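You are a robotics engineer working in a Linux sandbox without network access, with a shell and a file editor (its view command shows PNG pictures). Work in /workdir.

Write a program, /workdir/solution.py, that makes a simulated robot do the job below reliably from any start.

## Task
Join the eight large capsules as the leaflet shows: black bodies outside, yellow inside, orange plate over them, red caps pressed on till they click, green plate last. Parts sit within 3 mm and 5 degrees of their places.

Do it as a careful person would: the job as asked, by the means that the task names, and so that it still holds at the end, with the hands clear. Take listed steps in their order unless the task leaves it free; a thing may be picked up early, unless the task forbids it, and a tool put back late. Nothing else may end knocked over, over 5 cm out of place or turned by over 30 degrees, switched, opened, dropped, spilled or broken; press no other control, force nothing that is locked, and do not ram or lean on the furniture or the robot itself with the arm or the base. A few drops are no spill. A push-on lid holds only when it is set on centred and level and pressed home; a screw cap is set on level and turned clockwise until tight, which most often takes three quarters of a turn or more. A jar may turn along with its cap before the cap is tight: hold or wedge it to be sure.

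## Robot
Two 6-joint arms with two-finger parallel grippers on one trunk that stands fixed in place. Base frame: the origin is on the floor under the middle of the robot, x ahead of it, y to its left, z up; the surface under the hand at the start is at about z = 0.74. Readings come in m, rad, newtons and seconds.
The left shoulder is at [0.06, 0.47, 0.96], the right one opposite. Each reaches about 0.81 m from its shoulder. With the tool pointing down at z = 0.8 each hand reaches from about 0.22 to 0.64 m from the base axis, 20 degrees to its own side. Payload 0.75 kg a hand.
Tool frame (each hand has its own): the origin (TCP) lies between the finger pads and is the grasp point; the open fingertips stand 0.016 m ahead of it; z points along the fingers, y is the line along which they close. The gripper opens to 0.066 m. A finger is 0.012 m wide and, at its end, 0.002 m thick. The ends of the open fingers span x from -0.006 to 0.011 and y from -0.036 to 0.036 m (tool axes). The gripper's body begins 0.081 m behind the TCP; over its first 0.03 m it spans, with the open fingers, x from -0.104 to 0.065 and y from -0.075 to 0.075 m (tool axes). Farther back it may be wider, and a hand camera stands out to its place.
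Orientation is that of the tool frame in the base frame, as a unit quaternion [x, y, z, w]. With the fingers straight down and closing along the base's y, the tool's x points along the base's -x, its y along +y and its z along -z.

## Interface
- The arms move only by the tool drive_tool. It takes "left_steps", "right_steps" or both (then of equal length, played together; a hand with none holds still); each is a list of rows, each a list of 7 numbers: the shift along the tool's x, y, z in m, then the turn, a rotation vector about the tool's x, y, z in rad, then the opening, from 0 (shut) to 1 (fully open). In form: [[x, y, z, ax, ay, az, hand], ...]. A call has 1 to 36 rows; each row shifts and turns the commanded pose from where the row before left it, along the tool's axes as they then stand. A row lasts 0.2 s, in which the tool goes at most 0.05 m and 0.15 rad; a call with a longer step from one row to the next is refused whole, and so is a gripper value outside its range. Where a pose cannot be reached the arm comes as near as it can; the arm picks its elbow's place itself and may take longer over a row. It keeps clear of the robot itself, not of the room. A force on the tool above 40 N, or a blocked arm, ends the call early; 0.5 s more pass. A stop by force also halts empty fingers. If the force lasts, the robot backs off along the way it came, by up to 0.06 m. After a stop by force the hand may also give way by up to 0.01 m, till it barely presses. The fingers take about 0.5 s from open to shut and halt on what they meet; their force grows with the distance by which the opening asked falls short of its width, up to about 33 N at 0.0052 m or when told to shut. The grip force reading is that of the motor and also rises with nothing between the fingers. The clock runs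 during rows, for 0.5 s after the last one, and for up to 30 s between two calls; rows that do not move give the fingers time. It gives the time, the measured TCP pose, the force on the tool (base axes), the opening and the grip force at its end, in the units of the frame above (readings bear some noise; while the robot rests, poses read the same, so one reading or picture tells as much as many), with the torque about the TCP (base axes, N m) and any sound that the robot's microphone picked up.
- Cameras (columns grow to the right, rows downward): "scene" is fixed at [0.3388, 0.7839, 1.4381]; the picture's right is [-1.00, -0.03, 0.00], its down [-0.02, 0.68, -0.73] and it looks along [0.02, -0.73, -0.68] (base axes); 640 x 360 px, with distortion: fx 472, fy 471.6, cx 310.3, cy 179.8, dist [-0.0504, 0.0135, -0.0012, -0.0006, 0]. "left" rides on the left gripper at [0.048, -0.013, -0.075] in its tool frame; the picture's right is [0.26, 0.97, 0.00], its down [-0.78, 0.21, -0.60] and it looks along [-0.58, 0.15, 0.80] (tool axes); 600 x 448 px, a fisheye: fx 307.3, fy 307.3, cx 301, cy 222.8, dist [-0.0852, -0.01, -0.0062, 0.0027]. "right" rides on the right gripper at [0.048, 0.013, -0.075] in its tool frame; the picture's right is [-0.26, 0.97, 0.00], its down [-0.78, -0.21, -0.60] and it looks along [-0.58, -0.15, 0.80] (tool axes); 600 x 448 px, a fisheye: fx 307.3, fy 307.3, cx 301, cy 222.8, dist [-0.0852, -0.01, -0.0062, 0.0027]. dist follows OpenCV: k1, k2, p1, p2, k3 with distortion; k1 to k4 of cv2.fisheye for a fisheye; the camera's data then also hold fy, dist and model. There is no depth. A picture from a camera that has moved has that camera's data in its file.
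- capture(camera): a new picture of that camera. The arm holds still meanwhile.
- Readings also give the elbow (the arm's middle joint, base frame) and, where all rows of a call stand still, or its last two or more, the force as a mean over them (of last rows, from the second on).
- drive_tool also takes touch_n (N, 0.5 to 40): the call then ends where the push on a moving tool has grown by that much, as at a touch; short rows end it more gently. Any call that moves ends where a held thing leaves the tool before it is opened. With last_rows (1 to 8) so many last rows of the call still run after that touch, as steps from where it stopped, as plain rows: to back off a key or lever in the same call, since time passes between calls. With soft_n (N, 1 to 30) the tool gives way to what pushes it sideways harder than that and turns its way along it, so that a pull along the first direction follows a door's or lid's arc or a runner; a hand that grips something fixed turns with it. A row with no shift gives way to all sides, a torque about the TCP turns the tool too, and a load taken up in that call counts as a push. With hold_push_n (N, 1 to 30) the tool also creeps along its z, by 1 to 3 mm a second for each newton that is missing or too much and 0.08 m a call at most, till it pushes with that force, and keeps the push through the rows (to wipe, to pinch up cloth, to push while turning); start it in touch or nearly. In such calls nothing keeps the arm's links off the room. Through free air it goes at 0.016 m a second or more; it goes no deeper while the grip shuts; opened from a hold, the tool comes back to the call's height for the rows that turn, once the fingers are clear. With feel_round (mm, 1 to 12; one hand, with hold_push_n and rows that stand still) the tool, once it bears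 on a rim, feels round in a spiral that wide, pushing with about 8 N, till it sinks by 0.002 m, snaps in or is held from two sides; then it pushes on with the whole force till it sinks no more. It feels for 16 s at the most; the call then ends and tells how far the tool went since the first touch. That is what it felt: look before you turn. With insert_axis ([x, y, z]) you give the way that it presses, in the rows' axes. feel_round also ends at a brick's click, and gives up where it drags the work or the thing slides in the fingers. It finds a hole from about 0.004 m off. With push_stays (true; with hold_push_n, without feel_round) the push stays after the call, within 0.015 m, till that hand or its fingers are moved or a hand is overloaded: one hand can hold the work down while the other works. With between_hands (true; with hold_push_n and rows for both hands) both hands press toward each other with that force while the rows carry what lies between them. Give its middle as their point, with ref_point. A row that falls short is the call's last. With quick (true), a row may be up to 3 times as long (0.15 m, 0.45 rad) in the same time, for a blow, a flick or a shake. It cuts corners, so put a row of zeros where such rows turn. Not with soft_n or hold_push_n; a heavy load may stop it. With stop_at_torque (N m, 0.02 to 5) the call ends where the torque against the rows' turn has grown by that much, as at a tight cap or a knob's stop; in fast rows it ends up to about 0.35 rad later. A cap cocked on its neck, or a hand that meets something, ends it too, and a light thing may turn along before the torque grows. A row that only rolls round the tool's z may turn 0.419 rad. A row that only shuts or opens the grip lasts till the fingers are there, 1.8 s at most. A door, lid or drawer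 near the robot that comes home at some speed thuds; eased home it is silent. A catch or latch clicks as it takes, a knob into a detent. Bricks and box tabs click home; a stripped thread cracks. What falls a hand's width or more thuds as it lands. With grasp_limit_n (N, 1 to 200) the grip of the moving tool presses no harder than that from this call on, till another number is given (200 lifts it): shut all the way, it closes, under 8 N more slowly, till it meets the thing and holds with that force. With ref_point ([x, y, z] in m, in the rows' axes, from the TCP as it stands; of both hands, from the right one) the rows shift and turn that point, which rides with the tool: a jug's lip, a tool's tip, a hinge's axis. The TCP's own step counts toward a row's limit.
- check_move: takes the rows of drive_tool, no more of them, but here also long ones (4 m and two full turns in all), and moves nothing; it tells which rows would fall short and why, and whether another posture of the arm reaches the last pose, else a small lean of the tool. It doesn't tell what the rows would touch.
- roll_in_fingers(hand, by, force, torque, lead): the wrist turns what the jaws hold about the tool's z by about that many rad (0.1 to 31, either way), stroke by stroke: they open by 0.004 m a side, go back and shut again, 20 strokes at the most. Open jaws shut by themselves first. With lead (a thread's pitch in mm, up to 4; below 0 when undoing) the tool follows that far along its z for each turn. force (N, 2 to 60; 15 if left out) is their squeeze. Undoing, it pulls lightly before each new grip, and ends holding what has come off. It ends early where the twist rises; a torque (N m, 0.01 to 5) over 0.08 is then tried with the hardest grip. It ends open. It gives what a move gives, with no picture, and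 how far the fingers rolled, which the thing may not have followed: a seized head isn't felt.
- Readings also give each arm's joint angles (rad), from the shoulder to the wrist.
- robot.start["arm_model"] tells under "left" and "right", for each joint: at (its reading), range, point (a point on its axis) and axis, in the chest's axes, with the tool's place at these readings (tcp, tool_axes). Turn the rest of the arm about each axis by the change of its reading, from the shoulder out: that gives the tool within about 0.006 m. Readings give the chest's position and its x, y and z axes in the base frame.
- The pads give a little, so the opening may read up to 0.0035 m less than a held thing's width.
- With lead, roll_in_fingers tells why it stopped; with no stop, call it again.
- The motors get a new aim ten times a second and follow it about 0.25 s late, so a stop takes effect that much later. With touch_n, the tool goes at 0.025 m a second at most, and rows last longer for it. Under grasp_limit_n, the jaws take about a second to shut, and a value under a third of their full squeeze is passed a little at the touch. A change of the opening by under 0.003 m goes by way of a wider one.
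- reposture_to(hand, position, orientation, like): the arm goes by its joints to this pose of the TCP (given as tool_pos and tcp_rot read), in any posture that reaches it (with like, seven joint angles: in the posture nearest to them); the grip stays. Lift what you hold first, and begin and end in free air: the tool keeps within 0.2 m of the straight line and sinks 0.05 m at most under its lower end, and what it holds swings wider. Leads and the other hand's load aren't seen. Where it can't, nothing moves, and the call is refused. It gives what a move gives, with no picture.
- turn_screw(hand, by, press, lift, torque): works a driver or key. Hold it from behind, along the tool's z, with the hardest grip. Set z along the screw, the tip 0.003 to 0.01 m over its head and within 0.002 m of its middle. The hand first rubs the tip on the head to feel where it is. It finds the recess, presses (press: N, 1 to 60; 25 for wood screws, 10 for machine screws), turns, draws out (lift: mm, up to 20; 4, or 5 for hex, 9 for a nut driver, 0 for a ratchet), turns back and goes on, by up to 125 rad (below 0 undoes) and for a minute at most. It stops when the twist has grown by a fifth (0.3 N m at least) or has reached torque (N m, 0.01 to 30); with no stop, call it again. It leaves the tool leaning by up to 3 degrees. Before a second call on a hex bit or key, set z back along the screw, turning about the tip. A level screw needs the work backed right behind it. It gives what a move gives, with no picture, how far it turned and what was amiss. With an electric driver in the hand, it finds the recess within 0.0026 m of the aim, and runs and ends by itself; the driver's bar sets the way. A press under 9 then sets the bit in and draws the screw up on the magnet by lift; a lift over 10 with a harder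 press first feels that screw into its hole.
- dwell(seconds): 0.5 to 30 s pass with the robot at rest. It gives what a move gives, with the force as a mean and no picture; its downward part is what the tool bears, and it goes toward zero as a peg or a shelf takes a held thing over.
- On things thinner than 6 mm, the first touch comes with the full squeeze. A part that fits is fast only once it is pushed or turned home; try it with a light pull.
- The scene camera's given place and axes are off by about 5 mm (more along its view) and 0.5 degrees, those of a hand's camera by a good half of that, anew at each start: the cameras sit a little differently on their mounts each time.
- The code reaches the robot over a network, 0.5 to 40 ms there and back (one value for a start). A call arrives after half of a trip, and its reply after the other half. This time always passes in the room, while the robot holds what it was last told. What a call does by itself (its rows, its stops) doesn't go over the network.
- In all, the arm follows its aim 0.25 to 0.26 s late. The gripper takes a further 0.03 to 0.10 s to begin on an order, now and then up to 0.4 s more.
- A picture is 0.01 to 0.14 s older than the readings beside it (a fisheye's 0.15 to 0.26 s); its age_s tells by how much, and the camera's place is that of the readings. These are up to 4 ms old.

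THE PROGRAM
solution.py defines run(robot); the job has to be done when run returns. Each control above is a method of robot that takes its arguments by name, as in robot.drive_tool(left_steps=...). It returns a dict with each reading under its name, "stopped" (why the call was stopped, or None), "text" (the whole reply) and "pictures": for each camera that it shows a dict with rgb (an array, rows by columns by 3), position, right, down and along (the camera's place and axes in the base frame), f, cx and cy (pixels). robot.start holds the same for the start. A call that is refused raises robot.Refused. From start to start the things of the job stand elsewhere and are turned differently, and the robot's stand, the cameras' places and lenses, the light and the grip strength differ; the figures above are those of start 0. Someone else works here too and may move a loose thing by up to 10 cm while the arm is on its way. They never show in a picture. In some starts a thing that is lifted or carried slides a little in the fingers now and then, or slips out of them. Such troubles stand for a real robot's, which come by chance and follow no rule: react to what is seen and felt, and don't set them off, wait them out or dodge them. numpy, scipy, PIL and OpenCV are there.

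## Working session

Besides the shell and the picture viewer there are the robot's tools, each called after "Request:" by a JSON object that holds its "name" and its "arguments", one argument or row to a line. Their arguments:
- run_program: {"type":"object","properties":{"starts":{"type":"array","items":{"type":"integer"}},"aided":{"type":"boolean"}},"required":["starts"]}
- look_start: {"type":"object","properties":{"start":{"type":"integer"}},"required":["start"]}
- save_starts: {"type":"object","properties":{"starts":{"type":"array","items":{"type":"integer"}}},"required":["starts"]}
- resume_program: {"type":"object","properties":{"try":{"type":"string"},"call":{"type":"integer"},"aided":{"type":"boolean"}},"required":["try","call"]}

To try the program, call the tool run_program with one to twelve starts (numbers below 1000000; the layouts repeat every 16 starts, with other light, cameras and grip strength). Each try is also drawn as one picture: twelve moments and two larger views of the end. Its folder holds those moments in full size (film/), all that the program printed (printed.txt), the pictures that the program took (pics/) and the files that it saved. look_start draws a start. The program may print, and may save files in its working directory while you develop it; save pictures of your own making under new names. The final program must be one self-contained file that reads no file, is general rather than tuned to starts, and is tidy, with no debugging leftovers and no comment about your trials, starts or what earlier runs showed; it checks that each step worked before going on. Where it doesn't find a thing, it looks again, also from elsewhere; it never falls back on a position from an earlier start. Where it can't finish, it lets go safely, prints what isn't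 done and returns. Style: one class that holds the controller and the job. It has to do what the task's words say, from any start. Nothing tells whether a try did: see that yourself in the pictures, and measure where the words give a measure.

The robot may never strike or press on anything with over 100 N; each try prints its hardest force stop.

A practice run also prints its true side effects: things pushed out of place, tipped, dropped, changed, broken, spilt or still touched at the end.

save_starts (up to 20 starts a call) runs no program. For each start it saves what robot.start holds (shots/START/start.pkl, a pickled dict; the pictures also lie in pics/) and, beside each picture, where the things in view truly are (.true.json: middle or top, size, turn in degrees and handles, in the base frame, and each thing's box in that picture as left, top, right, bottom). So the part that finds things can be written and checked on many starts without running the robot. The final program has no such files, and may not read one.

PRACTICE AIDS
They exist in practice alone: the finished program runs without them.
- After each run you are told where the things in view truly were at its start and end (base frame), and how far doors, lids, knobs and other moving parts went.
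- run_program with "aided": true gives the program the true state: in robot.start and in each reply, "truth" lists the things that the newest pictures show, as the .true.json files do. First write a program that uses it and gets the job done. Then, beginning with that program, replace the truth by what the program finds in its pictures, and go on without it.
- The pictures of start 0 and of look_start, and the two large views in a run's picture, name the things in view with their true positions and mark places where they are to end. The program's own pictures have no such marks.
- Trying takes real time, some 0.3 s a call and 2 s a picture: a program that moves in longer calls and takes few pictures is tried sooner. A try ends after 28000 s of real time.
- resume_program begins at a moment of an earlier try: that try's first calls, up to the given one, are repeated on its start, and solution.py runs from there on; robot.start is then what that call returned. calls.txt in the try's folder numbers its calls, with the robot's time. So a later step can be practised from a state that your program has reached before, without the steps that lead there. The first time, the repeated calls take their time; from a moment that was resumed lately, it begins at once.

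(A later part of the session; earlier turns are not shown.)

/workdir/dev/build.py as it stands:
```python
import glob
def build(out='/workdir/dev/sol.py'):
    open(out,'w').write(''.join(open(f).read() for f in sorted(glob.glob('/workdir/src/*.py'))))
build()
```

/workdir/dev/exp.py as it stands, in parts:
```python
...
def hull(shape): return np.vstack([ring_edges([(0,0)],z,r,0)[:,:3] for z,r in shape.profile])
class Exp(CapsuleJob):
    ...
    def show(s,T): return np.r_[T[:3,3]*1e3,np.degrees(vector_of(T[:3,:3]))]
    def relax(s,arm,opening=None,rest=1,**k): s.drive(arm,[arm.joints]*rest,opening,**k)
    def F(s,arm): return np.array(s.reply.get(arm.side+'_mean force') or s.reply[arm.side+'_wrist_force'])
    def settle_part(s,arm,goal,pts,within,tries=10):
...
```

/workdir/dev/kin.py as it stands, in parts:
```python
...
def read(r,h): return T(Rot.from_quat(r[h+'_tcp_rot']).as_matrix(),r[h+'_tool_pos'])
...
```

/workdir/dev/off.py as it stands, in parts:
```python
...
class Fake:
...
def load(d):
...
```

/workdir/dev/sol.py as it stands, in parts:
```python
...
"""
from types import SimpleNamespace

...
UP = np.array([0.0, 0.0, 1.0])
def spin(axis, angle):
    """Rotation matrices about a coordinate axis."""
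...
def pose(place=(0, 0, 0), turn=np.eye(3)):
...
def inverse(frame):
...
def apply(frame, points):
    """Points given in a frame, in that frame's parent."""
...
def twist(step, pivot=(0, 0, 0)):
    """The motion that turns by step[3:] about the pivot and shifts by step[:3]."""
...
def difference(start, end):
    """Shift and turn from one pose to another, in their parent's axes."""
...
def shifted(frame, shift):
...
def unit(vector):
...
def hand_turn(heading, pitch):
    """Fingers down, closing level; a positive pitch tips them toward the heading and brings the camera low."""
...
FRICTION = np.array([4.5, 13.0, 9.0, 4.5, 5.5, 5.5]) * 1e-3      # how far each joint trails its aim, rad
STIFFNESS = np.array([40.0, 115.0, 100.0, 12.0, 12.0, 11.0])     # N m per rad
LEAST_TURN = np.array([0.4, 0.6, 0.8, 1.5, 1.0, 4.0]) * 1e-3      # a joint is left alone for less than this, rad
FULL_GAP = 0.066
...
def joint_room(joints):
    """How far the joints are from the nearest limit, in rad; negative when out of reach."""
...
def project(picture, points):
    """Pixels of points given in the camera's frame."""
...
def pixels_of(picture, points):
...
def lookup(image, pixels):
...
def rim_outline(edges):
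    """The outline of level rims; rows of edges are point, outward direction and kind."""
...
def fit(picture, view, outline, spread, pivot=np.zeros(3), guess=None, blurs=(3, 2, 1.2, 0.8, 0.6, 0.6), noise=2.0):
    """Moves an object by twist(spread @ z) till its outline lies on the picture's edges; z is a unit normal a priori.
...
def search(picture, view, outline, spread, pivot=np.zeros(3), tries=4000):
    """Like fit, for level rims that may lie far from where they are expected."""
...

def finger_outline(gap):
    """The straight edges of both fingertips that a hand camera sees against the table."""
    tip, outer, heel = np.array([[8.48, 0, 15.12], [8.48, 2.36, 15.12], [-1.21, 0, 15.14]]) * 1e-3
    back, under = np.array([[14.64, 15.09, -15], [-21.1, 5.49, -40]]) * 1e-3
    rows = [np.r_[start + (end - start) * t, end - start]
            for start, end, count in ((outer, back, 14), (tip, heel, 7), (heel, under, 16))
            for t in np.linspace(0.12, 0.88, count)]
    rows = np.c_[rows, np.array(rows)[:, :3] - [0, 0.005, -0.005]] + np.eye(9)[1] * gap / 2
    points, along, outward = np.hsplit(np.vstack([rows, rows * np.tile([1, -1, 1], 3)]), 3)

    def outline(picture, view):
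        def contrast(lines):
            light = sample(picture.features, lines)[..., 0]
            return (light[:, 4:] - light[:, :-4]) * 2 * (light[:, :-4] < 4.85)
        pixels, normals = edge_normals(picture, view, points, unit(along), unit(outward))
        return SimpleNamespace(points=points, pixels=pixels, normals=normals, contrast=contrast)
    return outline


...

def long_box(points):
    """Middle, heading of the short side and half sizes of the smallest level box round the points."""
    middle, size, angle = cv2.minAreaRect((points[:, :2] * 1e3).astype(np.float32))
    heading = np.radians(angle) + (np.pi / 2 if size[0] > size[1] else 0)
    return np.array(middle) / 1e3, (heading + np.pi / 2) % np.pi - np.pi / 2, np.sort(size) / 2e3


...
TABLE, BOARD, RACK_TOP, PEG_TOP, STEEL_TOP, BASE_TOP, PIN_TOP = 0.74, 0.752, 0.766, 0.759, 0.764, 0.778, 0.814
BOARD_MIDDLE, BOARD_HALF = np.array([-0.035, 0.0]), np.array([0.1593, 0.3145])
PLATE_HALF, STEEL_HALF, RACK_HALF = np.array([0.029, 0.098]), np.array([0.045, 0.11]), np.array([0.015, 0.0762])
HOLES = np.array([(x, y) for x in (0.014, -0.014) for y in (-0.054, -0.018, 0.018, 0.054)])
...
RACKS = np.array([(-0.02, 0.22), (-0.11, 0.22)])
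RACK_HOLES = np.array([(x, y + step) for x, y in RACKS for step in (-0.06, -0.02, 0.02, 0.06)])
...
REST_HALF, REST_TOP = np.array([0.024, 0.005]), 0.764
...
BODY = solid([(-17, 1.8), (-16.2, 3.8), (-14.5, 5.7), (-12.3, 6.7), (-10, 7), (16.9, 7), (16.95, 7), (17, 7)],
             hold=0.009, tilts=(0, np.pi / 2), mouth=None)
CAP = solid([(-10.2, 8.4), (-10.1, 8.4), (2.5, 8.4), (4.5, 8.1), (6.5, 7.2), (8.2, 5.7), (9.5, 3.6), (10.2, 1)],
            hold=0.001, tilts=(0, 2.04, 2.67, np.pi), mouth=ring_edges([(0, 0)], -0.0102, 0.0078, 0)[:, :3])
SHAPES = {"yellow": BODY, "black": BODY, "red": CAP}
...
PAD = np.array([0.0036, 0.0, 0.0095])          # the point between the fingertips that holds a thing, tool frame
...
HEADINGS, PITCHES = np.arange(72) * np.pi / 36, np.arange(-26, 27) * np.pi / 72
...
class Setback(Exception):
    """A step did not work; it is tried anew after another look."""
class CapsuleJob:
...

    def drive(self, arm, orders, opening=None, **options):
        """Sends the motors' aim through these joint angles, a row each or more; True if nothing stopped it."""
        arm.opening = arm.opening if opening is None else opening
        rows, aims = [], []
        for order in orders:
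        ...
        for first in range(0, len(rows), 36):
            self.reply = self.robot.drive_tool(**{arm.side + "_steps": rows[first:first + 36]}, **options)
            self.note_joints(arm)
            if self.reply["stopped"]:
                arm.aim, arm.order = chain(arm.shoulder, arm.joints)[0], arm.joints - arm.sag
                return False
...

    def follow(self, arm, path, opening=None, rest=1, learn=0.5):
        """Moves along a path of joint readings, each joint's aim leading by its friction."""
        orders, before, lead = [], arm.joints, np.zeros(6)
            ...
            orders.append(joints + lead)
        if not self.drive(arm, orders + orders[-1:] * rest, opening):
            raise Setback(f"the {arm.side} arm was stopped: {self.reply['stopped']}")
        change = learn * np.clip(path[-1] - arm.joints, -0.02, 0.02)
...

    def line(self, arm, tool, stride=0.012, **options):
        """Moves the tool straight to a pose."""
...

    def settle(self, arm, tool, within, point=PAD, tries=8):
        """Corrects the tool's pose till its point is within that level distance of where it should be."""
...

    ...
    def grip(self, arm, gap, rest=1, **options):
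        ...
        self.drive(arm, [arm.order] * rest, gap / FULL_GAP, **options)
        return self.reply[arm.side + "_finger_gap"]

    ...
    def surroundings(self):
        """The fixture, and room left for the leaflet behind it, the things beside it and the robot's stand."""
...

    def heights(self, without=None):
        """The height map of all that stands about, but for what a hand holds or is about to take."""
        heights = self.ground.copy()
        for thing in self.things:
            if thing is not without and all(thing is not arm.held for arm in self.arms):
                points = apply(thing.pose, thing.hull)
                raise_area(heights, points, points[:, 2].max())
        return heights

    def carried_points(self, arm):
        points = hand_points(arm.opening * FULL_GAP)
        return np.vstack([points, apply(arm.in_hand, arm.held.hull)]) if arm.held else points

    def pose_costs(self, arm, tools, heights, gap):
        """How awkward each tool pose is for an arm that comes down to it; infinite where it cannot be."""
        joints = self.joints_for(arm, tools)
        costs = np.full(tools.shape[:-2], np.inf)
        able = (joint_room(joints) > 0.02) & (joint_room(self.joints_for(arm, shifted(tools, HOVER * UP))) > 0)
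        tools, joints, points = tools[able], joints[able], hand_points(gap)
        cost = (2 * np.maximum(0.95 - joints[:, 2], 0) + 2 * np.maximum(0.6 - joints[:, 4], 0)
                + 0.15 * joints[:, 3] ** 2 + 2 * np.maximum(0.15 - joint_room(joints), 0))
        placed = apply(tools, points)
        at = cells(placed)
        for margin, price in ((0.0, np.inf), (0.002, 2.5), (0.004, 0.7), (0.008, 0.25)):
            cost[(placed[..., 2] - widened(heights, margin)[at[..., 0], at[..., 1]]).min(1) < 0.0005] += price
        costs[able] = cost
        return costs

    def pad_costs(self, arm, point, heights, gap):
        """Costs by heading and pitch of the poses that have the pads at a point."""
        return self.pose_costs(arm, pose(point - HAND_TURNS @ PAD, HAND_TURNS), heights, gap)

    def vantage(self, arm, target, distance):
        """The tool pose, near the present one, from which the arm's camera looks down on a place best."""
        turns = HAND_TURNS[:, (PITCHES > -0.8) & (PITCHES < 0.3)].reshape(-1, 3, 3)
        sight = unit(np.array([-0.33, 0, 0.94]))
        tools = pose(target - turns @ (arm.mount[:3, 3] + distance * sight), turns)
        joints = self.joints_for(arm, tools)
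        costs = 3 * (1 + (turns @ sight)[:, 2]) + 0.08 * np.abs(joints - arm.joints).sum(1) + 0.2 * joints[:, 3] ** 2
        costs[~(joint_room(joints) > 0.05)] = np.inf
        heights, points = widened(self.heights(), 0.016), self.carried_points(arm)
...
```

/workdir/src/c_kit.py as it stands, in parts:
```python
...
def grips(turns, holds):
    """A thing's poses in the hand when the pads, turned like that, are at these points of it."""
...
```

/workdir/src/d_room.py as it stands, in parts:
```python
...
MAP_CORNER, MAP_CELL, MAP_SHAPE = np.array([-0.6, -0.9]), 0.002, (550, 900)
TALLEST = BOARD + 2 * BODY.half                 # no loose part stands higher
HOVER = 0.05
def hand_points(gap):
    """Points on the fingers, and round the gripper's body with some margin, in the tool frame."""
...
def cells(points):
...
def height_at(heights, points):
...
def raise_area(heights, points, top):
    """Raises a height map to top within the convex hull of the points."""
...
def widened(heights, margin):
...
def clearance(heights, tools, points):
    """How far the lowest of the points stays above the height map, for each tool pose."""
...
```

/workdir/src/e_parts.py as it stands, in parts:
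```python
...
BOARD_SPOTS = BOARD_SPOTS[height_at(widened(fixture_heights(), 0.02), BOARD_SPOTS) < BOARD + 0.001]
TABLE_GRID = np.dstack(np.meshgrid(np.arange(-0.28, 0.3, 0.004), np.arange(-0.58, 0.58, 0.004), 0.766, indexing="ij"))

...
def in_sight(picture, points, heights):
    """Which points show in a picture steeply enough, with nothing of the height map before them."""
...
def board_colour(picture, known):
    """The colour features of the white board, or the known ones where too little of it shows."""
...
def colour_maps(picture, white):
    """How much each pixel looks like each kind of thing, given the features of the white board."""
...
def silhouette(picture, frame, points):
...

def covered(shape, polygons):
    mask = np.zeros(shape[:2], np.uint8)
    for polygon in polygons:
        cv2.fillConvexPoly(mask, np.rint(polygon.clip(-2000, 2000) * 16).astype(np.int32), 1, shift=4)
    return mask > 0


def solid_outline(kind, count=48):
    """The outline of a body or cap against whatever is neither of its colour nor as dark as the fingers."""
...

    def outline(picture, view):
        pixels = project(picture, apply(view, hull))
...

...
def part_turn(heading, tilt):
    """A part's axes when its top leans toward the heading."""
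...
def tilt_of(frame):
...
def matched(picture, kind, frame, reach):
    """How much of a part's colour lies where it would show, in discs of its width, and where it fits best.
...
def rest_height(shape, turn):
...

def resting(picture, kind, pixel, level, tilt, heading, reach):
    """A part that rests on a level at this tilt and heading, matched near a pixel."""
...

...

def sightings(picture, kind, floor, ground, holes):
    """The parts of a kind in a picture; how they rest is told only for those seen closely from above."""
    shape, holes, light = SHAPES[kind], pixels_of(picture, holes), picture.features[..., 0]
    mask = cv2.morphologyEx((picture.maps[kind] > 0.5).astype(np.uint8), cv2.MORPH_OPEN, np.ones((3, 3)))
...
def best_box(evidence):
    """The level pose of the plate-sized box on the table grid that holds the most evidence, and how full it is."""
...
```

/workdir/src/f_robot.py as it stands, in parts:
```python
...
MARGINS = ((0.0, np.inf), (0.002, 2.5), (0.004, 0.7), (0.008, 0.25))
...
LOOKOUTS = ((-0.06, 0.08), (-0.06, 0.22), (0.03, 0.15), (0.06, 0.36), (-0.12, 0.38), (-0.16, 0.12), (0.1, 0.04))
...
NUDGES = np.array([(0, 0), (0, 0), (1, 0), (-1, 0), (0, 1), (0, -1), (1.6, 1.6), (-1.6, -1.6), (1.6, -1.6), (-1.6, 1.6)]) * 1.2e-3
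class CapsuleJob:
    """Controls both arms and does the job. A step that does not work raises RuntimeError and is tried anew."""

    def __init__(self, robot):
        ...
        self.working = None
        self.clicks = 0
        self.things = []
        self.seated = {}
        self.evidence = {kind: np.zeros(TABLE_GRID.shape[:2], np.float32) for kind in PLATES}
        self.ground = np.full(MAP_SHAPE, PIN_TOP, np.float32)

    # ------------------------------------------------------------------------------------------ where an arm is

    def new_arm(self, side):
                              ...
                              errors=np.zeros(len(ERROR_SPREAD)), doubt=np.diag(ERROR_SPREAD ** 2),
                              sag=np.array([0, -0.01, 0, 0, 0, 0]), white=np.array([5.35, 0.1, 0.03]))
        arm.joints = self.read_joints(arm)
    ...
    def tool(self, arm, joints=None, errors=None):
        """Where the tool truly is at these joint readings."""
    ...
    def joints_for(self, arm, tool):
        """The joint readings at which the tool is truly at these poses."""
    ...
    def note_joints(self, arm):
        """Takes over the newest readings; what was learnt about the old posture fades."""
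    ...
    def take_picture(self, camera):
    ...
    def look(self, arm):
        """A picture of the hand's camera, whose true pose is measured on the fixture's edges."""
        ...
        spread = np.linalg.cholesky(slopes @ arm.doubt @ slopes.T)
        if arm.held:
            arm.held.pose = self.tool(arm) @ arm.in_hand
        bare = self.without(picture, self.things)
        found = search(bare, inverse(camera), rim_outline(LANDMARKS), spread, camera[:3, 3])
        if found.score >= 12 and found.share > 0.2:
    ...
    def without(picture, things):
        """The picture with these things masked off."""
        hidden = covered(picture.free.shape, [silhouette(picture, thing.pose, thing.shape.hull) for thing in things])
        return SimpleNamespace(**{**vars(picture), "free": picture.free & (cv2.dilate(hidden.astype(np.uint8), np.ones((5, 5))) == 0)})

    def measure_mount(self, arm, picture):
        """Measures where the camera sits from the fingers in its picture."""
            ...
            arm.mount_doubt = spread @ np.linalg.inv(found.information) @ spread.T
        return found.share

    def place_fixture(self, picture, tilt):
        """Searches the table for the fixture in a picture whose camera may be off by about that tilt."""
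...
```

```bash
cd /workdir; python - <<'EOF'
s=open('src/b_vision.py').read()
i=s.index('def finger_outline'); j=s.index('    def outline',i)
s=s[:i]+'''def finger_corners(gap):
    """Each finger's tip, the outer corner and the heel beside it, and the ends of its back and its underside."""
    corners = np.array([[8.48, 0, 15.12], [8.48, 2.36, 15.12], [-1.21, 0, 15.14], [14.64, 15.09, -15], [-21.1, 5.49, -40]])
    corners = corners / 1e3 + [0, gap / 2, 0]
    return np.array([corners, corners * [1, -1, 1]])


def finger_outline(gap):
    """The straight edges of both fingertips that a hand camera sees against the table."""
    rows = [np.r_[start + (end - start) * t, end - start, start + (end - start) * t - finger.mean(0)]
            for finger in finger_corners(gap)
            for (start, end), count in ((finger[[1, 3]], 14), (finger[[0, 2]], 7), (finger[[2, 4]], 16))
            for t in np.linspace(0.12, 0.88, count)]
    points, along, outward = np.hsplit(np.array(rows), 3)

'''+s[j:]
s=s[:s.index('def long_box')]
open('src/b_vision.py','w').write(s)

s=open('src/f_robot.py').read()
s=s.replace('''        if arm.held:
            arm.held.pose = self.tool(arm) @ arm.in_hand
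        bare = self.without(picture, self.things)
''','''        fingers = finger_corners(self.reply[arm.side + "_finger_gap"])
        fingers = covered(picture.free.shape, [silhouette(picture, self.tool(arm), finger) for finger in fingers], 2)
        picture.free |= covered(fingers.shape, [project(picture, apply(inverse(arm.mount), PAD[None]))], 75) & ~fingers
        bare = self.without(picture, self.things + self.carried(arm))
''')
i=s.index('        hidden = covered'); j=s.index('    def measure_mount')
s=s[:i]+'''        hidden = covered(picture.free.shape, [silhouette(picture, thing.pose, thing.shape.hull) for thing in things], 2)
        return SimpleNamespace(**{**vars(picture), "free": picture.free & ~hidden})

    def carried(self, arm):
        """What the hand holds, as a list, with its pose brought up to date."""
        if arm.held:
            arm.held.pose = self.tool(arm) @ arm.in_hand
        return [arm.held] if arm.held else []

'''+s[j:]
s=s.replace("        return found.share\n","")
open('src/f_robot.py','w').write(s)

s=open('src/e_parts.py').read()
s=s.replace('''def covered(shape, polygons):
    mask = np.zeros(shape[:2], np.uint8)
    for polygon in polygons:
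        cv2.fillConvexPoly(mask, np.rint(polygon.clip(-2000, 2000) * 16).astype(np.int32), 1, shift=4)
''','''def covered(shape, polygons, margin=0):
    """The mask of the pixels in convex polygons and within a margin round them."""
    mask = np.zeros(shape[:2], np.uint8)
    for polygon in polygons:
        polygon = np.rint(polygon.clip(-2000, 2000) * 16).astype(np.int32)
        cv2.fillConvexPoly(mask, polygon, 1, shift=4)
        cv2.polylines(mask, [np.r_[polygon, polygon[:1]]], False, 1, 2 * margin + 1, shift=4)
''')
open('src/e_parts.py','w').write(s)

s=open('src/g_motion.py').read()
s=s.replace('''            self.note_joints(arm)
''','''            self.note_joints(arm)
            self.clicks += bool(re.search(r"heard:.*(snap|click)", self.reply["text"]))
''')
s=s.replace('''    def follow(self, arm, path, opening=None, rest=1, learn=0.5):
        """Moves along a path of joint readings, each joint's aim leading by its friction."""''','''    def follow(self, arm, path, opening=None, rest=2, learn=0.5, ease=True):
        """Moves along a path of joint readings; each joint's aim leads by its friction, and eases off at the end."""''')
s=s.replace('''orders + orders[-1:] * rest, opening):
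            raise Setback(''','''orders + orders[-1:] * rest + [path[-1]] * ease, opening):
            raise Setback(''')
i=s.index('    def settle'); 
s=s[:i]+'''    def settle(self, arm, tool, points, within):
        """Corrects the tool's pose till these points of it are within a level distance of where they should be."""
        for slack in np.linspace(1, 2, 9):
            miss = apply(self.tool(arm), points) - apply(tool, points)
            if (np.hypot(*miss[:, :2].T).max() < within * slack and np.abs(miss[:, 2]).max() < 0.0015 * slack
                    and np.linalg.norm(difference(self.tool(arm), tool)[3:]) < 0.02 * slack):
                return
            self.line(arm, tool)

    def above(self, arm, tool):
        """The pose over a tool pose from which the arm can travel."""
        wanted = np.clip(0.012 - clearance(self.skyline(), tool, self.carried_points(arm)), 0, 0.08)
        tools = shifted(tool, np.linspace(wanted, 0, 9)[:, None] * UP)
        return tools[np.argmax(joint_room(self.joints_for(arm, tools)) > -0.02)]

    def rise(self, arm):
        self.line(arm, self.above(arm, self.tool(arm)))

    def travel(self, arm, tool, gap=None):
        """Swings the arm by its joints to a pose in free air, lifting it over whatever is in the way."""
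        start, goal = arm.joints, self.joints_for(arm, tool)
        if joint_room(goal) < -0.06:
            raise RuntimeError(f"the {arm.side} arm does not reach there")
        heights, points = self.skyline(), self.carried_points(arm)
        count = int(np.abs((goal - start) / [0.07, 0.07, 0.08, 0.11, 0.1, 0.13]).max()) + 3
        share = np.arange(1, count + 1)[:, None] / count
        ends = clearance(heights, np.array([self.tool(arm), tool]), points)
        wanted = np.minimum(0.018, np.minimum(ends[0] + share * 0.1, ends[1] + (1 - share) * 0.1))[:, 0] - 0.001
        for lift in np.arange(0, 0.6, 0.03):
            path = start + (goal - start) * share - lift * np.sqrt(np.sin(np.pi * share).clip(0)) * np.eye(6)[1]
            if (clearance(heights, np.array([self.tool(arm, joints) for joints in path]), points) >= wanted).all():
                break
        else:
            raise RuntimeError(f"the {arm.side} arm has no free way")
        opening = None if gap is None else gap / FULL_GAP
        self.follow(arm, np.vstack([path[:-1], path[-2] * 0.3 + goal * 0.7, goal]), opening, learn=0.3)

    def grip(self, arm, gap, rest=1):
        """Sets the fingers' gap with the arm at rest."""
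        self.drive(arm, [arm.order] * rest, min(gap / FULL_GAP, 1))

    def park(self, arm):
        self.travel(arm, self.tool(arm, np.array([0.8 * np.sign(arm.shoulder[1]), -0.48, 2.24, 0, 1.4, 0])))

    def use(self, arm):
        """Only one arm is over the table at a time."""
        if self.working not in (None, arm.side):
            self.park(next(other for other in self.arms if other is not arm))
        self.working = arm.side

'''
s=s.replace('Setback','RuntimeError').replace("def drive(self, arm, orders, opening=None, **options):","def drive(self, arm, orders, opening=None):").replace("rows[first:first + 36]}, **options)","rows[first:first + 36]})")
open('src/g_motion.py','w').write(s)
s=open('src/a_geometry.py').read()
s=s.replace("from types import","import re\nfrom types import").replace("STIFFNESS = np.array([40.0, 115.0, 100.0, 12.0, 12.0, 11.0])     # N m per rad\n","")
open('src/a_geometry.py','w').write(s)

s=open('src/h_plan.py').read()
i=s.index('    def heights')
s=s[:i]+'''    def heights(self, without=None):
        """The height map of all that stands about, but for what a hand is about to take."""
        heights = self.ground.copy()
        for thing in self.things:
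            if thing is not without:
                points = apply(thing.pose, thing.shape.hull)
                raise_area(heights, points, points[:, 2].max())
        return heights

    def skyline(self):
        """The heights to keep above when travelling; a loose part may have come to stand anywhere."""
        return widened(np.maximum(self.heights(), TALLEST), 0.016)

    def carried_points(self, arm):
        points = hand_points(arm.opening * FULL_GAP)
        return np.vstack([points, apply(arm.in_hand, arm.held.shape.hull[::3])]) if arm.held else points

    def margins(self, without=None):
        heights = self.heights(without)
        return [(widened(heights, margin), price) for margin, price in MARGINS]

    def pose_costs(self, arm, tools, margins, gap):
        """How awkward each tool pose is for an arm that comes down to it; infinite where it cannot be."""
        costs = np.full(tools.shape[:-2], np.inf)
        able = (tools[..., 2, 2] < -0.35) & (np.abs(tools[..., 2, 1]) < 0.35)
        able[able] = joint_room(self.joints_for(arm, shifted(tools[able], HOVER * UP))) > 0
        able[able] = joint_room(self.joints_for(arm, tools[able])) > 0.02
        tools, joints = tools[able], self.joints_for(arm, tools[able])
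        slant = np.arccos(np.clip(tools[:, 2, :3] @ unit(arm.mount[:3, 3] - PAD), -1, 1))
        cost = (2 * np.maximum(0.95 - joints[:, 2], 0) + 2 * np.maximum(0.6 - joints[:, 4], 0) + 0.15 * joints[:, 3] ** 2
                + 2 * np.maximum(0.15 - joint_room(joints), 0) + np.minimum(1.5 * slant ** 2, 0.4 + 0.2 * slant))
        placed = apply(tools.astype(np.float32), hand_points(gap))
        at = cells(placed) @ [MAP_SHAPE[1], 1]
        for heights, price in margins:
            cost[(placed[..., 2] - heights.ravel()[at]).min(1, initial=1) < 0.0005] += price
        costs[able] = cost
        return costs

    def grip_costs(self, arm, shape, poses, margins, gap):
        """Costs by pose and grip of having a thing in the hand at these poses."""
        tools = poses[:, None] @ inverse(shape.grips)
        if shape.spins.shape[0] > 2:
            tools[np.abs(tools[..., 2, 1]) > 0.02] = pose()
        return self.pose_costs(arm, tools, margins, gap) + shape.grip_costs / 2

    def stations(self, thing):
        """Level places, with the depth that guides it there, where a thing can be put down for a new grip."""
        shape, heights = thing.shape, self.heights(thing)
        if thing.kind in PLATES:
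            spots = np.c_[PLATE_RESTS, [REST_TOP] * 2]
            return [(spot + shape.half * UP, 0) for spot in spots
                    if height_at(heights, shape.hull * 1.1 + spot).max() < REST_TOP + 0.001]
        if shape is BODY:
            free = height_at(widened(heights, 0.008), RACK_HOLES) < RACK_TOP + 0.001
            return [(np.r_[hole, BOARD + shape.half], RACK_TOP - BOARD) for hole in RACK_HOLES[free]]
        spots = TABLE_GRID[::3, ::3].reshape(-1, 3).copy()
        spots[:, 2] = height_at(self.floor, spots)
        flat = (height_at(widened(heights, 0.024), spots) <= spots[:, 2]) & (-height_at(widened(-self.floor, 0.028), spots) >= spots[:, 2])
        spots = spots[flat & (spots[:, 2] < BOARD + 0.001)] + shape.half * UP
        spans = np.array([np.linalg.norm((spots - apply(self.base, arm.shoulder))[:, :2], axis=1) for arm in self.arms])
        way = np.linalg.norm(spots - thing.pose[:3, 3], axis=1)
        return [(spot, 0) for rank in (spans.max(0) + 0.05 * way, np.abs(spans.min(0) - 0.48) + 0.4 * way)
                for spot in spread_out(spots[np.argsort(rank)], 0.05, 5)]

    def route(self, thing, seat, depth):
        """The next move that brings a thing to its seat, straight or by way of a station."""
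        shape, margins = thing.shape, self.margins(thing)
        lying = shape is CAP and tilt_of(thing.pose) > 1
        starts, seats = thing.pose @ pose(turn=shape.spins), pose(seat, shape.spins)
        picks = [self.grip_costs(arm, shape, starts, margins, shape.gap) for arm in self.arms]
        ends = np.array([self.grip_costs(arm, shape, seats, margins, release_gap(shape)).min(0) for arm in self.arms])

        def cheapest(puts, places, extras, guided, final):
            totals = np.array([pick.min(0) + put + 0.3 * (arm.side != self.working)
                               for arm, pick, put in zip(self.arms, picks, puts)])
            side, grip = np.unravel_index(totals.argmin(), totals.shape)
            return SimpleNamespace(cost=totals.min(), arm=self.arms[side], grip=shape.grips[grip], places=places,
                                   start=starts[picks[side][:, grip].argmin()], extras=extras, depth=guided, final=final)

        def tables(places):
            return np.array([self.grip_costs(arm, shape, places, margins, shape.gap) for arm in self.arms])

        best = cheapest(ends, seats, 0.0, depth, True)
        for spot, guided in self.stations(thing) if best.cost > 2.5 and np.isfinite(picks).any() else ():
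            places = pose(spot, shape.spins)
            upright = tables(places)
            onward = 1.5 + (upright.min(1) + ends).min()
            options = [(upright, places, np.full(len(places), min(onward, 9) if lying else onward))]
            if lying and tilt_of(thing.pose) < 2.3:
                options += [(tables(places), places, options[0][2] + 2 * abs(tilt)) for tilt in (-0.26, -0.13, 0.13, 0.26)
                            for places in [tilted(shape, spot, tilt)]]
            elif lying:
                places = np.vstack([tilted(shape, spot, tilt) for tilt in (2.04, -2.04)])
                table = tables(places)
                flips = (table + np.minimum(np.roll(upright, 2, 2), np.roll(upright, -2, 2)).min(1)[:, None]).min((0, 2))
                flips = np.minimum(flips, np.roll(flips, len(HEADINGS) // 2).reshape(2, -1)[::-1].ravel())
                options.append((table, places, options[0][2] + 1.5 + np.minimum(flips, 9)))
            for table, places, extras in options:
                best = min(best, cheapest((table + extras[:, None]).min(1), places, extras, guided, False), key=lambda move: move.cost)
        if not np.isfinite(best.cost):
            raise RuntimeError(f"there is no way to take the {thing.kind} part")
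        return best

    def vantage(self, arm, target, distance, variety=0.0):
        """A tool pose, near the present one, from which the arm's camera looks down on a place."""
        turns = hand_turn(HEADINGS[:, None], np.linspace(-0.8, 0.5, 27)).reshape(-1, 3, 3)
        turns, sights = np.tile(turns, (2, 1, 1)), unit(np.repeat([(-0.33, 0, 0.94), (-0.05, 0, 1)], len(turns), 0))
        rays = (turns @ sights[..., None])[..., 0]
        tools = pose(target - turns @ arm.mount[:3, 3] - distance * rays, turns)
        joints = self.joints_for(arm, tools)
        costs = (8 * (1 + rays[:, 2]) + 0.08 * np.abs(joints - arm.joints).sum(1) + 0.2 * joints[:, 3] ** 2 + 0.7 * sights[:, 0]
                 + variety * np.cos(np.arctan2(turns[:, 1, 1], turns[:, 0, 1]) - self.random.uniform(0, 2 * np.pi)))
        costs[~(joint_room(joints) > 0.05)] = np.inf
        heights, points = self.skyline(), hand_points(FULL_GAP)
        for index in np.argsort(costs)[:np.isfinite(costs).sum()]:
            if clearance(heights, tools[index], points) > 0.01:
                return tools[index]
        raise RuntimeError(f"the {arm.side} camera cannot get over that place")

'''
open('src/h_plan.py','w').write(s)
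s=open('src/f_robot.py').read()
s=s.replace("        self.clicks = 0\n","        self.clicks = 0\n        self.random = np.random.default_rng(0)\n").replace("PIN_TOP, np.float32)\n","PIN_TOP, np.float32)\n        self.floor = floor_levels()\n")
open('src/f_robot.py','w').write(s)
s=open('src/e_parts.py').read()
s=s.replace('''def resting(''','''def tilted(shape, spot, tilt):
    """A part's poses, by heading, when it leans on the level where it would stand upright at the spot."""
    turns = part_turn(HEADINGS, tilt)
    return pose(spot + (rest_height(shape, turns[0]) - shape.half) * UP, turns)


def resting(''')
open('src/e_parts.py','w').write(s)
EOF
cat >> src/d_room.py <<'EOF'
def floor_levels():
    """The levels on which a loose part may rest; 0 where none can be."""
    levels = np.zeros(MAP_SHAPE, np.float32)
    for middle, half, top in (((0.02, 0), (0.27, 0.58), TABLE), (BOARD_MIDDLE, BOARD_HALF + 0.002, BOARD),
                              ((0, 0), STEEL_HALF, STEEL_TOP), ((0, 0), PLATE_HALF, BASE_TOP),
                              *((rack, RACK_HALF, RACK_TOP) for rack in RACKS)):
        raise_area(levels, corners(middle, half), top)
    return levels


def spread_out(points, spacing, count):
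    """The first few of the points that keep a spacing from each other."""
    chosen = []
    while len(points) and len(chosen) < count:
        chosen.append(points[0])
        points = points[np.linalg.norm(points - points[0], axis=1) > spacing]
    return chosen


def release_gap(shape):
    return min(2 * shape.radius + 0.007, FULL_GAP)


EOF
cat > src/i_find.py <<'EOF'
    # ------------------------------------------------------------------------------------------ finding things

    def add_thing(self, kind, frame, doubt, lead=0.0):
        self.things.append(SimpleNamespace(kind=kind, shape=SHAPES[kind], pose=frame, doubt=doubt, lead=lead, tries=0, seated=False))

    def forget(self, thing):
        self.things = [other for other in self.things if other is not thing]

    def loose(self, kind):
        return [thing for thing in self.things if thing.kind == kind and not thing.seated]

    def wanted(self, kinds):
        return [kind for kind in kinds if any(step[0] == kind and k not in self.seated for k, step in enumerate(STEPS))]

    def observe(self, picture):
        """Brings what is known of the loose things up to date with a picture."""
        floor = self.floor.copy()
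        for kind in self.wanted(PLATES):
            self.note_plate(picture, kind)
        for plate in (thing for thing in self.things if thing.kind in PLATES):
            top = np.zeros_like(floor)
            raise_area(top, apply(plate.pose, plate.shape.hull), 1)
            floor[top > 0] = plate.seated * (plate.pose[2, 3] + plate.shape.half)
        for kind in self.wanted(PARTS):
            self.note_parts(picture, kind, floor)

    def note_plate(self, picture, kind):
        """Gathers a plate's colour on a grid over the table, and takes its rough pose from that."""
        points, evidence = TABLE_GRID.reshape(-1, 3), self.evidence[kind].reshape(-1)
        seen = in_sight(picture, points, self.ground)
        if kind == "green":
            seen &= (np.abs(points[:, :2]) > STEEL_HALF).any(1)
        evidence[seen] += 0.6 * (lookup(picture.maps[kind], pixels_of(picture, points[seen])) - 0.3 - evidence[seen])
        (fullness, rough), known = best_box(self.evidence[kind]), self.loose(kind)
        for plate in known:
            if plate.doubt < 1 and (fullness < 0.1 or np.linalg.norm((plate.pose - rough)[:2, 3]) < 0.02):
                return
            self.forget(plate)
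        if fullness > 0.1:
            self.add_thing(kind, rough, 2.0)

    def note_parts(self, picture, kind, floor):
        def apart(thing):
            return np.linalg.norm((thing.pose - seen.pose)[:2, 3])

        missed = self.loose(kind)
        for seen in list(sightings(picture, kind, floor, self.ground)):
            known = min((thing for thing in self.things if thing.kind == kind), key=apart, default=None)
            if known and apart(known) < 0.022 and any(known is thing for thing in missed):
                missed = [thing for thing in missed if thing is not known]
                if seen.doubt < 1.3 * known.doubt or apart(known) > 0.016:
                    known.pose, known.doubt, known.lead = seen.pose, seen.doubt, seen.lead
            elif not known or apart(known) > 0.014:
                self.add_thing(kind, seen.pose, seen.doubt, seen.lead)
        for thing in missed:
            points = apply(thing.pose, thing.shape.hull * 0.8)
            sight = picture.camera[:3, 3] - thing.pose[:3, 3]
            if (np.linalg.norm(sight) < 0.35 and unit(sight)[2] > 0.8 and in_sight(picture, points, self.ground).all()
                    and lookup(picture.maps[kind], pixels_of(picture, points)).mean() < 0.1):
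                self.forget(thing)

    def view(self, arm, target, distance, variety=0.0, gap=FULL_GAP):
        """Takes an empty hand's camera over a place, and notes what it sees."""
        self.use(arm)
        self.travel(arm, self.vantage(arm, target, distance, variety), gap)
        if not arm.measured >= 3:
            self.measure_mount(arm, self.take_picture(arm.side))
            arm.measured += 1
        picture = self.look(arm)
        self.observe(picture)
        return picture

    def nearest_arm(self, place):
        def span(arm):
            return np.linalg.norm((place - apply(self.base, arm.shoulder))[:2])
        return min(self.arms, key=lambda arm: 0 if arm.side == self.working and span(arm) < 0.66 else span(arm))

    def scene_picture(self):
        """A picture of the fixed camera with both arms out of its way, placed on the fixture; None if that is not seen."""
        for arm in self.arms:
            self.park(arm)
        self.working = None
        picture = self.take_picture("scene")
        return picture if self.place_fixture(picture, 0.008) else None

    def begin(self):
        """Finds the fixture, with the fixed camera or else with those of the hands, and then the loose things."""
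        picture = self.scene_picture()
        for arm, reach in ((arm, reach) for reach in (0.45, 0.55, 0.38) for arm in self.arms):
            if picture:
                break
            self.view_blind(arm, reach)
        self.ground = self.surroundings()
        if not picture.fisheye:
            picture.maps = colour_maps(picture, board_colour(picture, self.arms[0].white))
            self.observe(picture)
        self.survey()

    def survey(self, variety=0.0, kind=None):
        """Looks over the whole table with both hands, or till a thing of the kind shows."""
        for arm in sorted(self.arms, key=lambda arm: (arm.side != self.working, arm.side == "left")):
            for index, (x, y) in enumerate(LOOKOUTS):
                if any(thing.tries == 0 for thing in self.loose(kind)):
                    return
                self.view(arm, np.array([x, y * np.sign(arm.shoulder[1]), BOARD]), 0.27, variety, FULL_GAP / (1 + (index == 1)))

    def fit_plate(self, picture, plate, spreads):
        """Fits a plate's pose to its edges in a picture; True if enough of them show."""
        others = [thing for thing in self.things if thing is not plate and not thing.seated]
        found = search(self.without(picture, others), inverse(picture.camera) @ plate.pose, rim_outline(plate.shape.edges), np.diag(spreads))
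        plate.found = found
        if found.score > 20 and found.share > 0.2:
            plate.pose = plate.pose @ twist(found.step)
            return True
        return False

    def inspect(self, thing):
        """Looks at a thing closely from above to learn just how it rests, and gives it as it is known then."""
        arm = self.nearest_arm(thing.pose[:3, 3])
        for variety, nearness in ((0, 1.0), (0.5, 1.12), (0.5, 0.95), (1, 1.2)):
            thing.doubt = 9.0
            picture = self.view(arm, thing.pose[:3, 3], nearness * (0.15 if thing.kind in PARTS else 0.22), variety)
            if thing.kind in PARTS:
                if thing.doubt < 1 and thing.lead > 0.04:
                    return thing
                if not any(other is thing for other in self.things):
                    break
                continue
            thing = next(iter(self.loose(thing.kind)), thing)
            if self.fit_plate(picture, thing, [0.008, 0.01, 0.012, 0.12, 0.12, 0.08]):
                self.fit_plate(picture, thing, [0.002, 0.002, 0.006, 0.05, 0.05, 0.02])
                thing.doubt = 0.5
                return thing
        self.forget(thing)
        raise RuntimeError(f"the {thing.kind} part is not where it was seen")

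    def confirm(self, arm, thing):
        """Checks from near by that a thing is still at its place, and corrects that place."""
        picture = self.look(arm)
        if thing.kind in PLATES:
            there = self.fit_plate(picture, thing, [0.002, 0.002, 0.002, 0.015, 0.015, 0.015])
        else:
            sight = picture.camera[:3, 3] - thing.pose[:3, 3]
            score, frame = matched(picture, thing.kind, thing.pose, int(picture.focal[0] * 0.006 / np.linalg.norm(sight)))
            there = score > 0.4
            thing.score = score
            if there and unit(sight)[2] > 0.75:
                thing.pose = frame
        if not there:
            thing.doubt = 9.0
            self.observe(picture)
            raise RuntimeError(f"the {thing.kind} part has moved")

EOF
cat > src/j_handle.py <<'EOF'
    # ------------------------------------------------------------------------------------------ handling

    def pick(self, thing, move):
        arm, shape = move.arm, thing.shape
        thing.pose = move.start
        self.use(arm)
        self.travel(arm, self.above(arm, thing.pose @ inverse(move.grip)), shape.gap)
        self.confirm(arm, thing)
        if thing.kind in PLATES:
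            self.line(arm, shifted(thing.pose, (0.008 + 2 * shape.half) * UP) @ inverse(move.grip))
            self.settle(arm, shifted(thing.pose, (0.008 + 2 * shape.half) * UP) @ inverse(move.grip), PAD[None], 0.001)
        self.line(arm, thing.pose @ inverse(move.grip))
        self.confirm(arm, thing)
        self.settle(arm, thing.pose @ inverse(move.grip), PAD[None], 0.001)
        self.grip(arm, 2 * shape.radius + 0.004)
        self.grip(arm, 0, 3)
        self.forget(thing)
        arm.held, arm.in_hand = thing, inverse(self.tool(arm)) @ thing.pose
        arm.in_hand[1, 3] = 0
        self.check_grip(arm)
        self.rise(arm)

    def check_grip(self, arm):
        """Makes sure that the fingers are as far apart as the held thing is wide."""
        thing, gap = arm.held, self.reply[arm.side + "_finger_gap"]
        if gap < 2 * thing.shape.radius - 0.005:
            arm.held = None
            raise RuntimeError(f"the {thing.kind} part is not in the {arm.side} hand")

    def measure_hold(self, arm):
        """Measures anew how the held thing sits between the fingers."""
        self.check_grip(arm)
        picture = self.look(arm)
        thing = self.carried(arm)[0]
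        if thing.kind in PLATES:
            self.fit_plate(picture, thing, [0.001, 0.003, 0.003, 0.05, 0.02, 0.02])
        else:
            spread = np.diag([0.0025, 0.0004, 0.0015, 0.01, 0.03, 0.001])
            found = fit(picture, inverse(picture.camera) @ thing.pose, solid_outline(thing.kind), spread, blurs=(6, 4, 2, 1.2, 0.8, 0.6))
            thing.found = found
            if found.share > 0.15:
                thing.pose = thing.pose @ twist(found.step)
        arm.in_hand = inverse(self.tool(arm)) @ thing.pose

    def lower(self, arm, place, beyond):
        """Lowers the held thing to its place, or that far beyond, till it clicks or bears on something.

        Gives the height that is left.
        """
        def height():
            return self.carried(arm)[0].pose[2, 3] - place[2, 3]

        clicks, aim = self.clicks, height()
        while aim > -beyond and self.clicks == clicks:
            aim = max(aim - (0.004 if aim > 0.004 else 0.002), -beyond)
            self.line(arm, shifted(place, aim * UP) @ inverse(arm.in_hand), stride=0.004, learn=0, ease=False)
            self.check_grip(arm)
            push = self.reply[arm.side + "_wrist_force"][2]
            if push > (20 if aim < 0 else 9) or height() - max(aim, 0) > 0.009:
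                break
        return height()

    def put(self, arm, move):
        """Sets the held thing down at the best of the move's places and lets go; a cap on its seat has to click."""
        self.measure_hold(arm)
        thing, shape = arm.held, arm.held.shape
        costs = self.pose_costs(arm, move.places @ inverse(arm.in_hand), self.margins(), release_gap(shape)) + move.extras
        if not np.isfinite(costs.min()):
            raise RuntimeError(f"the {thing.kind} part sits badly in the hand")
        place, pressed, clicks = move.places[costs.argmin()], move.final and shape is CAP, self.clicks
        self.travel(arm, self.above(arm, place @ inverse(arm.in_hand)))
        for nudge in NUDGES:
            entry = shifted(place, np.r_[nudge, move.depth + 0.005])
            self.measure_hold(arm)
            self.line(arm, entry @ inverse(arm.in_hand))
            self.measure_hold(arm)
            self.settle(arm, entry @ inverse(arm.in_hand), apply(arm.in_hand, shape.tips), 0.0006 if move.depth else 0.002)
            left = self.lower(arm, shifted(place, np.r_[nudge, 0]), 0.01 if pressed else 0)
            if self.clicks > clicks if pressed else left < max(0.5 * move.depth, 0.004):
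                break
            self.line(arm, shifted(self.tool(arm), max(move.depth + 0.005 - left, 0.003) * UP))
        else:
            raise RuntimeError(f"the {thing.kind} part does not go into its place")
        self.let_go(arm, place)
        return thing

    def let_go(self, arm, place):
        thing = arm.held
        self.drive(arm, [arm.joints])
        self.grip(arm, release_gap(thing.shape), 3)
        arm.held, thing.pose, thing.doubt = None, place, 9.0
        self.things.append(thing)
        self.rise(arm)

    def set_aside(self, arm):
        """Puts what the hand holds down at a station if it can, else straight below."""
        thing = arm.held
        try:
            stations = self.stations(thing)
            if stations:
                places = np.vstack([pose(spot, thing.shape.spins) for spot, _ in stations])
                self.put(arm, SimpleNamespace(places=places, extras=0.0, depth=stations[0][1], final=False))
        except RuntimeError as trouble:
            print("setback:", trouble)
        if arm.held:
            self.rise(arm)
            room = clearance(widened(self.heights(), 0.002), self.tool(arm), self.carried_points(arm))
            self.line(arm, shifted(self.tool(arm), (0.002 - room) * UP))
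            self.let_go(arm, self.carried(arm)[0].pose)

    def recover(self):
        """Empties the working hand and takes it up into free air."""
        for arm in (arm for arm in self.arms if arm.side == self.working):
            try:
                if arm.held:
                    self.check_grip(arm)
            except RuntimeError as trouble:
                print("setback:", trouble)
            if not arm.held and arm.opening == 0:
                self.grip(arm, 0.02)
            self.rise(arm)
            if arm.held:
                self.set_aside(arm)

EOF
cat > src/k_job.py <<'EOF'
    # ------------------------------------------------------------------------------------------ the steps

    def is_seated(self, picture, thing, seat):
        """Whether a picture shows a thing at its seat."""
        if thing.kind in PLATES:
            thing.pose = pose(seat, thing.pose[:3, :3])
            seen = self.fit_plate(picture, thing, [0.001, 0.001, 0.008, 0.04, 0.04, 0.01])
            return seen and np.abs(apply(thing.pose, thing.shape.tips)[:, 2] + thing.shape.half - seat[2]).max() < 0.0025
        score, frame = matched(picture, thing.kind, pose(seat), 8)
        thing.score = score
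        return score > 0.4 and np.linalg.norm(frame[:3, 3] - seat) < 0.003

    def check_parts(self, kinds):
        """Looks at the seated parts of these kinds; a step whose part shows in neither of two views is to do again."""
        doubtful = [k for k in self.seated if STEPS[k][0] in kinds]
        for variety in (0, 1, 1):
            if doubtful:
                middle = np.mean([STEPS[k][1] for k in doubtful], 0)
                picture = self.view(self.nearest_arm(middle), middle, 0.17, variety)
                doubtful = [k for k in doubtful if not self.is_seated(picture, self.seated[k], STEPS[k][1])]
        for k in doubtful:
            self.forget(self.seated.pop(k))
        if doubtful:
            raise RuntimeError("a part is missing from its seat")

    def do_step(self, index):
        """Brings one thing to its seat, by as many moves as that takes."""
        kind, seat, depth = STEPS[index]
        if kind in PLATES:
            self.check_parts(("yellow", "black") if kind == "orange" else ("red",))
        if not any(thing.tries < 3 for thing in self.loose(kind)):
            self.survey(0.5, kind)
        if not self.loose(kind):
            raise RuntimeError(f"no loose {kind} part is in sight")
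        thing = min(self.loose(kind), key=lambda thing: thing.tries + np.linalg.norm(thing.pose[:3, 3] - seat))
        thing.tries += 1
        racked = False
        for _ in range(6):
            thing = thing if racked else self.inspect(thing)
            move = self.route(thing, seat, depth)
            self.pick(thing, move)
            self.put(move.arm, move)
            racked = thing.shape is BODY
            if move.final:
                thing.seated = True
                if not (self.is_seated(self.look(move.arm), thing, seat)
                        or self.is_seated(self.view(self.nearest_arm(seat), seat, 0.17), thing, seat)):
                    thing.seated = False
                    raise RuntimeError(f"the {kind} part is not in its seat")
                self.seated[index] = thing
                return
        raise RuntimeError(f"the {kind} part gets no nearer to its seat")

    def run(self):
        setbacks = 0
        self.begin()
        while len(self.seated) < len(STEPS) and setbacks < 12:
            try:
                self.do_step(min(set(range(len(STEPS))) - set(self.seated)))
                setbacks = 0
            except RuntimeError as trouble:
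                print("setback:", trouble)
                setbacks += 1
                self.recover()
        for arm in self.arms:
            self.park(arm)
        left = [f"{kind} at {seat[:2]}" for k, (kind, seat, _) in enumerate(STEPS) if k not in self.seated]
        print("not done: " + ", ".join(left) if left else "done")


def run(robot):
    CapsuleJob(robot).run()
EOF
python - <<'EOF'
s=open('/workdir/src/f_robot.py').read()
s=s.replace("white=np.array([5.35, 0.1, 0.03]))","white=np.array([5.35, 0.1, 0.03]), measured=0)")
open('/workdir/src/f_robot.py','w').write(s)
s=open('/workdir/src/e_parts.py').read()
s=s.replace("def sightings(picture, kind, floor, ground, holes):","def sightings(picture, kind, floor, ground):").replace("pixels_of(picture, holes), picture","pixels_of(picture, DARK_HOLES), picture")
s=s.replace("TABLE_GRID =","DARK_HOLES = np.vstack([np.c_[RACK_HOLES, [RACK_TOP - 0.003] * 8], np.c_[HOLES, [BASE_TOP - 0.003] * 8]])\nTABLE_GRID =")
open('/workdir/src/e_parts.py','w').write(s)
EOF
cd dev; python build.py; python -c "import sol"; wc -l sol.py
```

```text
1442 sol.py
```

```bash
cd /workdir/dev; cat > plan_test.py <<'EOF'
from off import *
import json
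from multiprocessing import Pool
OS={0:(.47,.01),3:(.47,.01),6:(.47,.01),1:(.52,.11),2:(.52,-.04),4:(.52,-.04),9:(.52,-.04),5:(.57,.11),7:(.47,-.09),11:(.47,-.09),8:(.52,.06),10:(.52,.06),12:(.52,.06),13:(.52,-.09),14:(.57,.01),15:(.52,.01)}
KIND={'large charcoal capsule body':'black','large turmeric capsule body':'yellow','large red cap':'red','large middle plate':'orange','large capping plate':'green'}
CC=pickle.load(open('/workdir/dev/pics.pkl','rb'))
def world(n):
    job=CapsuleJob(Fake(n)); O=np.r_[OS[n],0]; job.base=inverse(pose(O)); job.ground=job.surroundings()
    ts=[t for c in ('scene','left','right') for t in json.load(open(f'/workdir/shots/{n}/pics/000_{c}.true.json'))['things']]
    ts+=[t for l in CC if l['tag']=='005' and l['run'].endswith('start%d'%n) for t in l['truth'] or []]
    for t in ts:
        k=KIND[t['name']]; c=t['centre']-O
        if any(np.linalg.norm(c-o.pose[:3,3])<0.004 for o in job.things): continue
        if k in PARTS: job.add_thing(k,pose(c,part_turn(np.radians(t['yaw']),np.radians(t['tilt']))),0.1)
        else: job.add_thing(k,pose(c if t['tilt']<2 else c+0.004*UP,spin(2,np.radians(t['yaw']+90))),0.1)
    return job
def test(n):
    job=world(n); out=f'{n} {OS[n]} ';t0=time.time()
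    for kind,seat,depth in STEPS:
        c=sorted(job.loose(kind),key=lambda t:np.linalg.norm(t.pose[:3,3]-seat))
        if not c: out+='- '; continue
        th=c[0]; out+=kind[0]+('' if tilt_of(th.pose)<.1 else '(%d)'%np.degrees(tilt_of(th.pose)))
        for _ in range(5):
            try: m=job.route(th,seat,depth)
            except RuntimeError: out+='FAIL%s'%(th.pose[:3,3]*1e3).round(); job.forget(th); break
            job.working=m.arm.side
            cs=job.pose_costs(m.arm,m.places@inverse(m.grip),job.margins(th),release_gap(th.shape))+m.extras; th.pose=m.places[cs.argmin()]
            out+=m.arm.side[0].upper()+'%.1f'%m.cost
            if th.kind=='red' and tilt_of(th.pose)<.5 and tilt_of(th.pose)>.05: out+='~%d'%np.degrees(tilt_of(th.pose)); th.pose=pose(th.pose[:3,3]-(rest_height(CAP,th.pose[:3,:3])-CAP.half)*UP)
            if m.final: break
        th.seated=True; out+=' '
    return out+' %ds'%(time.time()-t0)
if __name__=='__main__':
    with Pool(2) as p:
        for o in p.imap(test,eval(sys.argv[1])): print(o,flush=True)
EOF
OMP_NUM_THREADS=1 timeout 550 python plan_test.py "range(16)"
```

```text
0 (0.47, 0.01) yL0.4 yL0.1 yL0.1 yL0.1 bL0.3 bL0.2 bL0.3 bL0.1 oL1.1 rL2.9 rL1.4 rL1.0 rR1.7 rR1.0 rR1.2 - - gR0.2  1s
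1 (0.52, 0.11) yL0.4 yL0.1 yL0.1 yL0.1 bL0.2 bL0.1 bL0.1 bL0.1 oL1.1 rL1.0 rR2.9L1.3 rL1.0 rL1.1 rR1.9 rR2.9L1.3 - - gR3.6L0.4  2s
2 (0.52, -0.04) yR0.4 yL0.6 yR0.4 yL0.4 bR0.6 bL0.4 bR0.4 bL0.4 oR1.5 rR1.0 rR1.0 rR1.1 rR1.6 rR1.0 rR1.1 - - gR0.2  1smultiprocessing.pool.RemoteTraceback: 
"""
Traceback (most recent call last):
  File "/workdir/dev/plan_test.py", line 24, in test
    try: m=job.route(th,seat,depth)
           ~~~~~~~~~^^^^^^^^^^^^^^^
  File "/workdir/dev/sol.py", line 1071, in route
    options.append((table, places, options[0][2] + 1.5 + np.minimum(flips, 9)))
                                   ~~~~~~~~~~~~~~~~~~~~^~~~~~~~~~~~~~~~~~~~~~
ValueError: operands could not be broadcast together with shapes (48,) (96,) 
"""

The above exception was the direct cause of the following exception:

Traceback (most recent call last):
  File "/workdir/dev/plan_test.py", line 35, in <module>
    for o in p.imap(test,eval(sys.argv[1])): print(o,flush=True)
             ~~~~~~^^^^^^^^^^^^^^^^^^^^^^^^
ValueError: operands could not be broadcast together with shapes (48,) (96,) 
```

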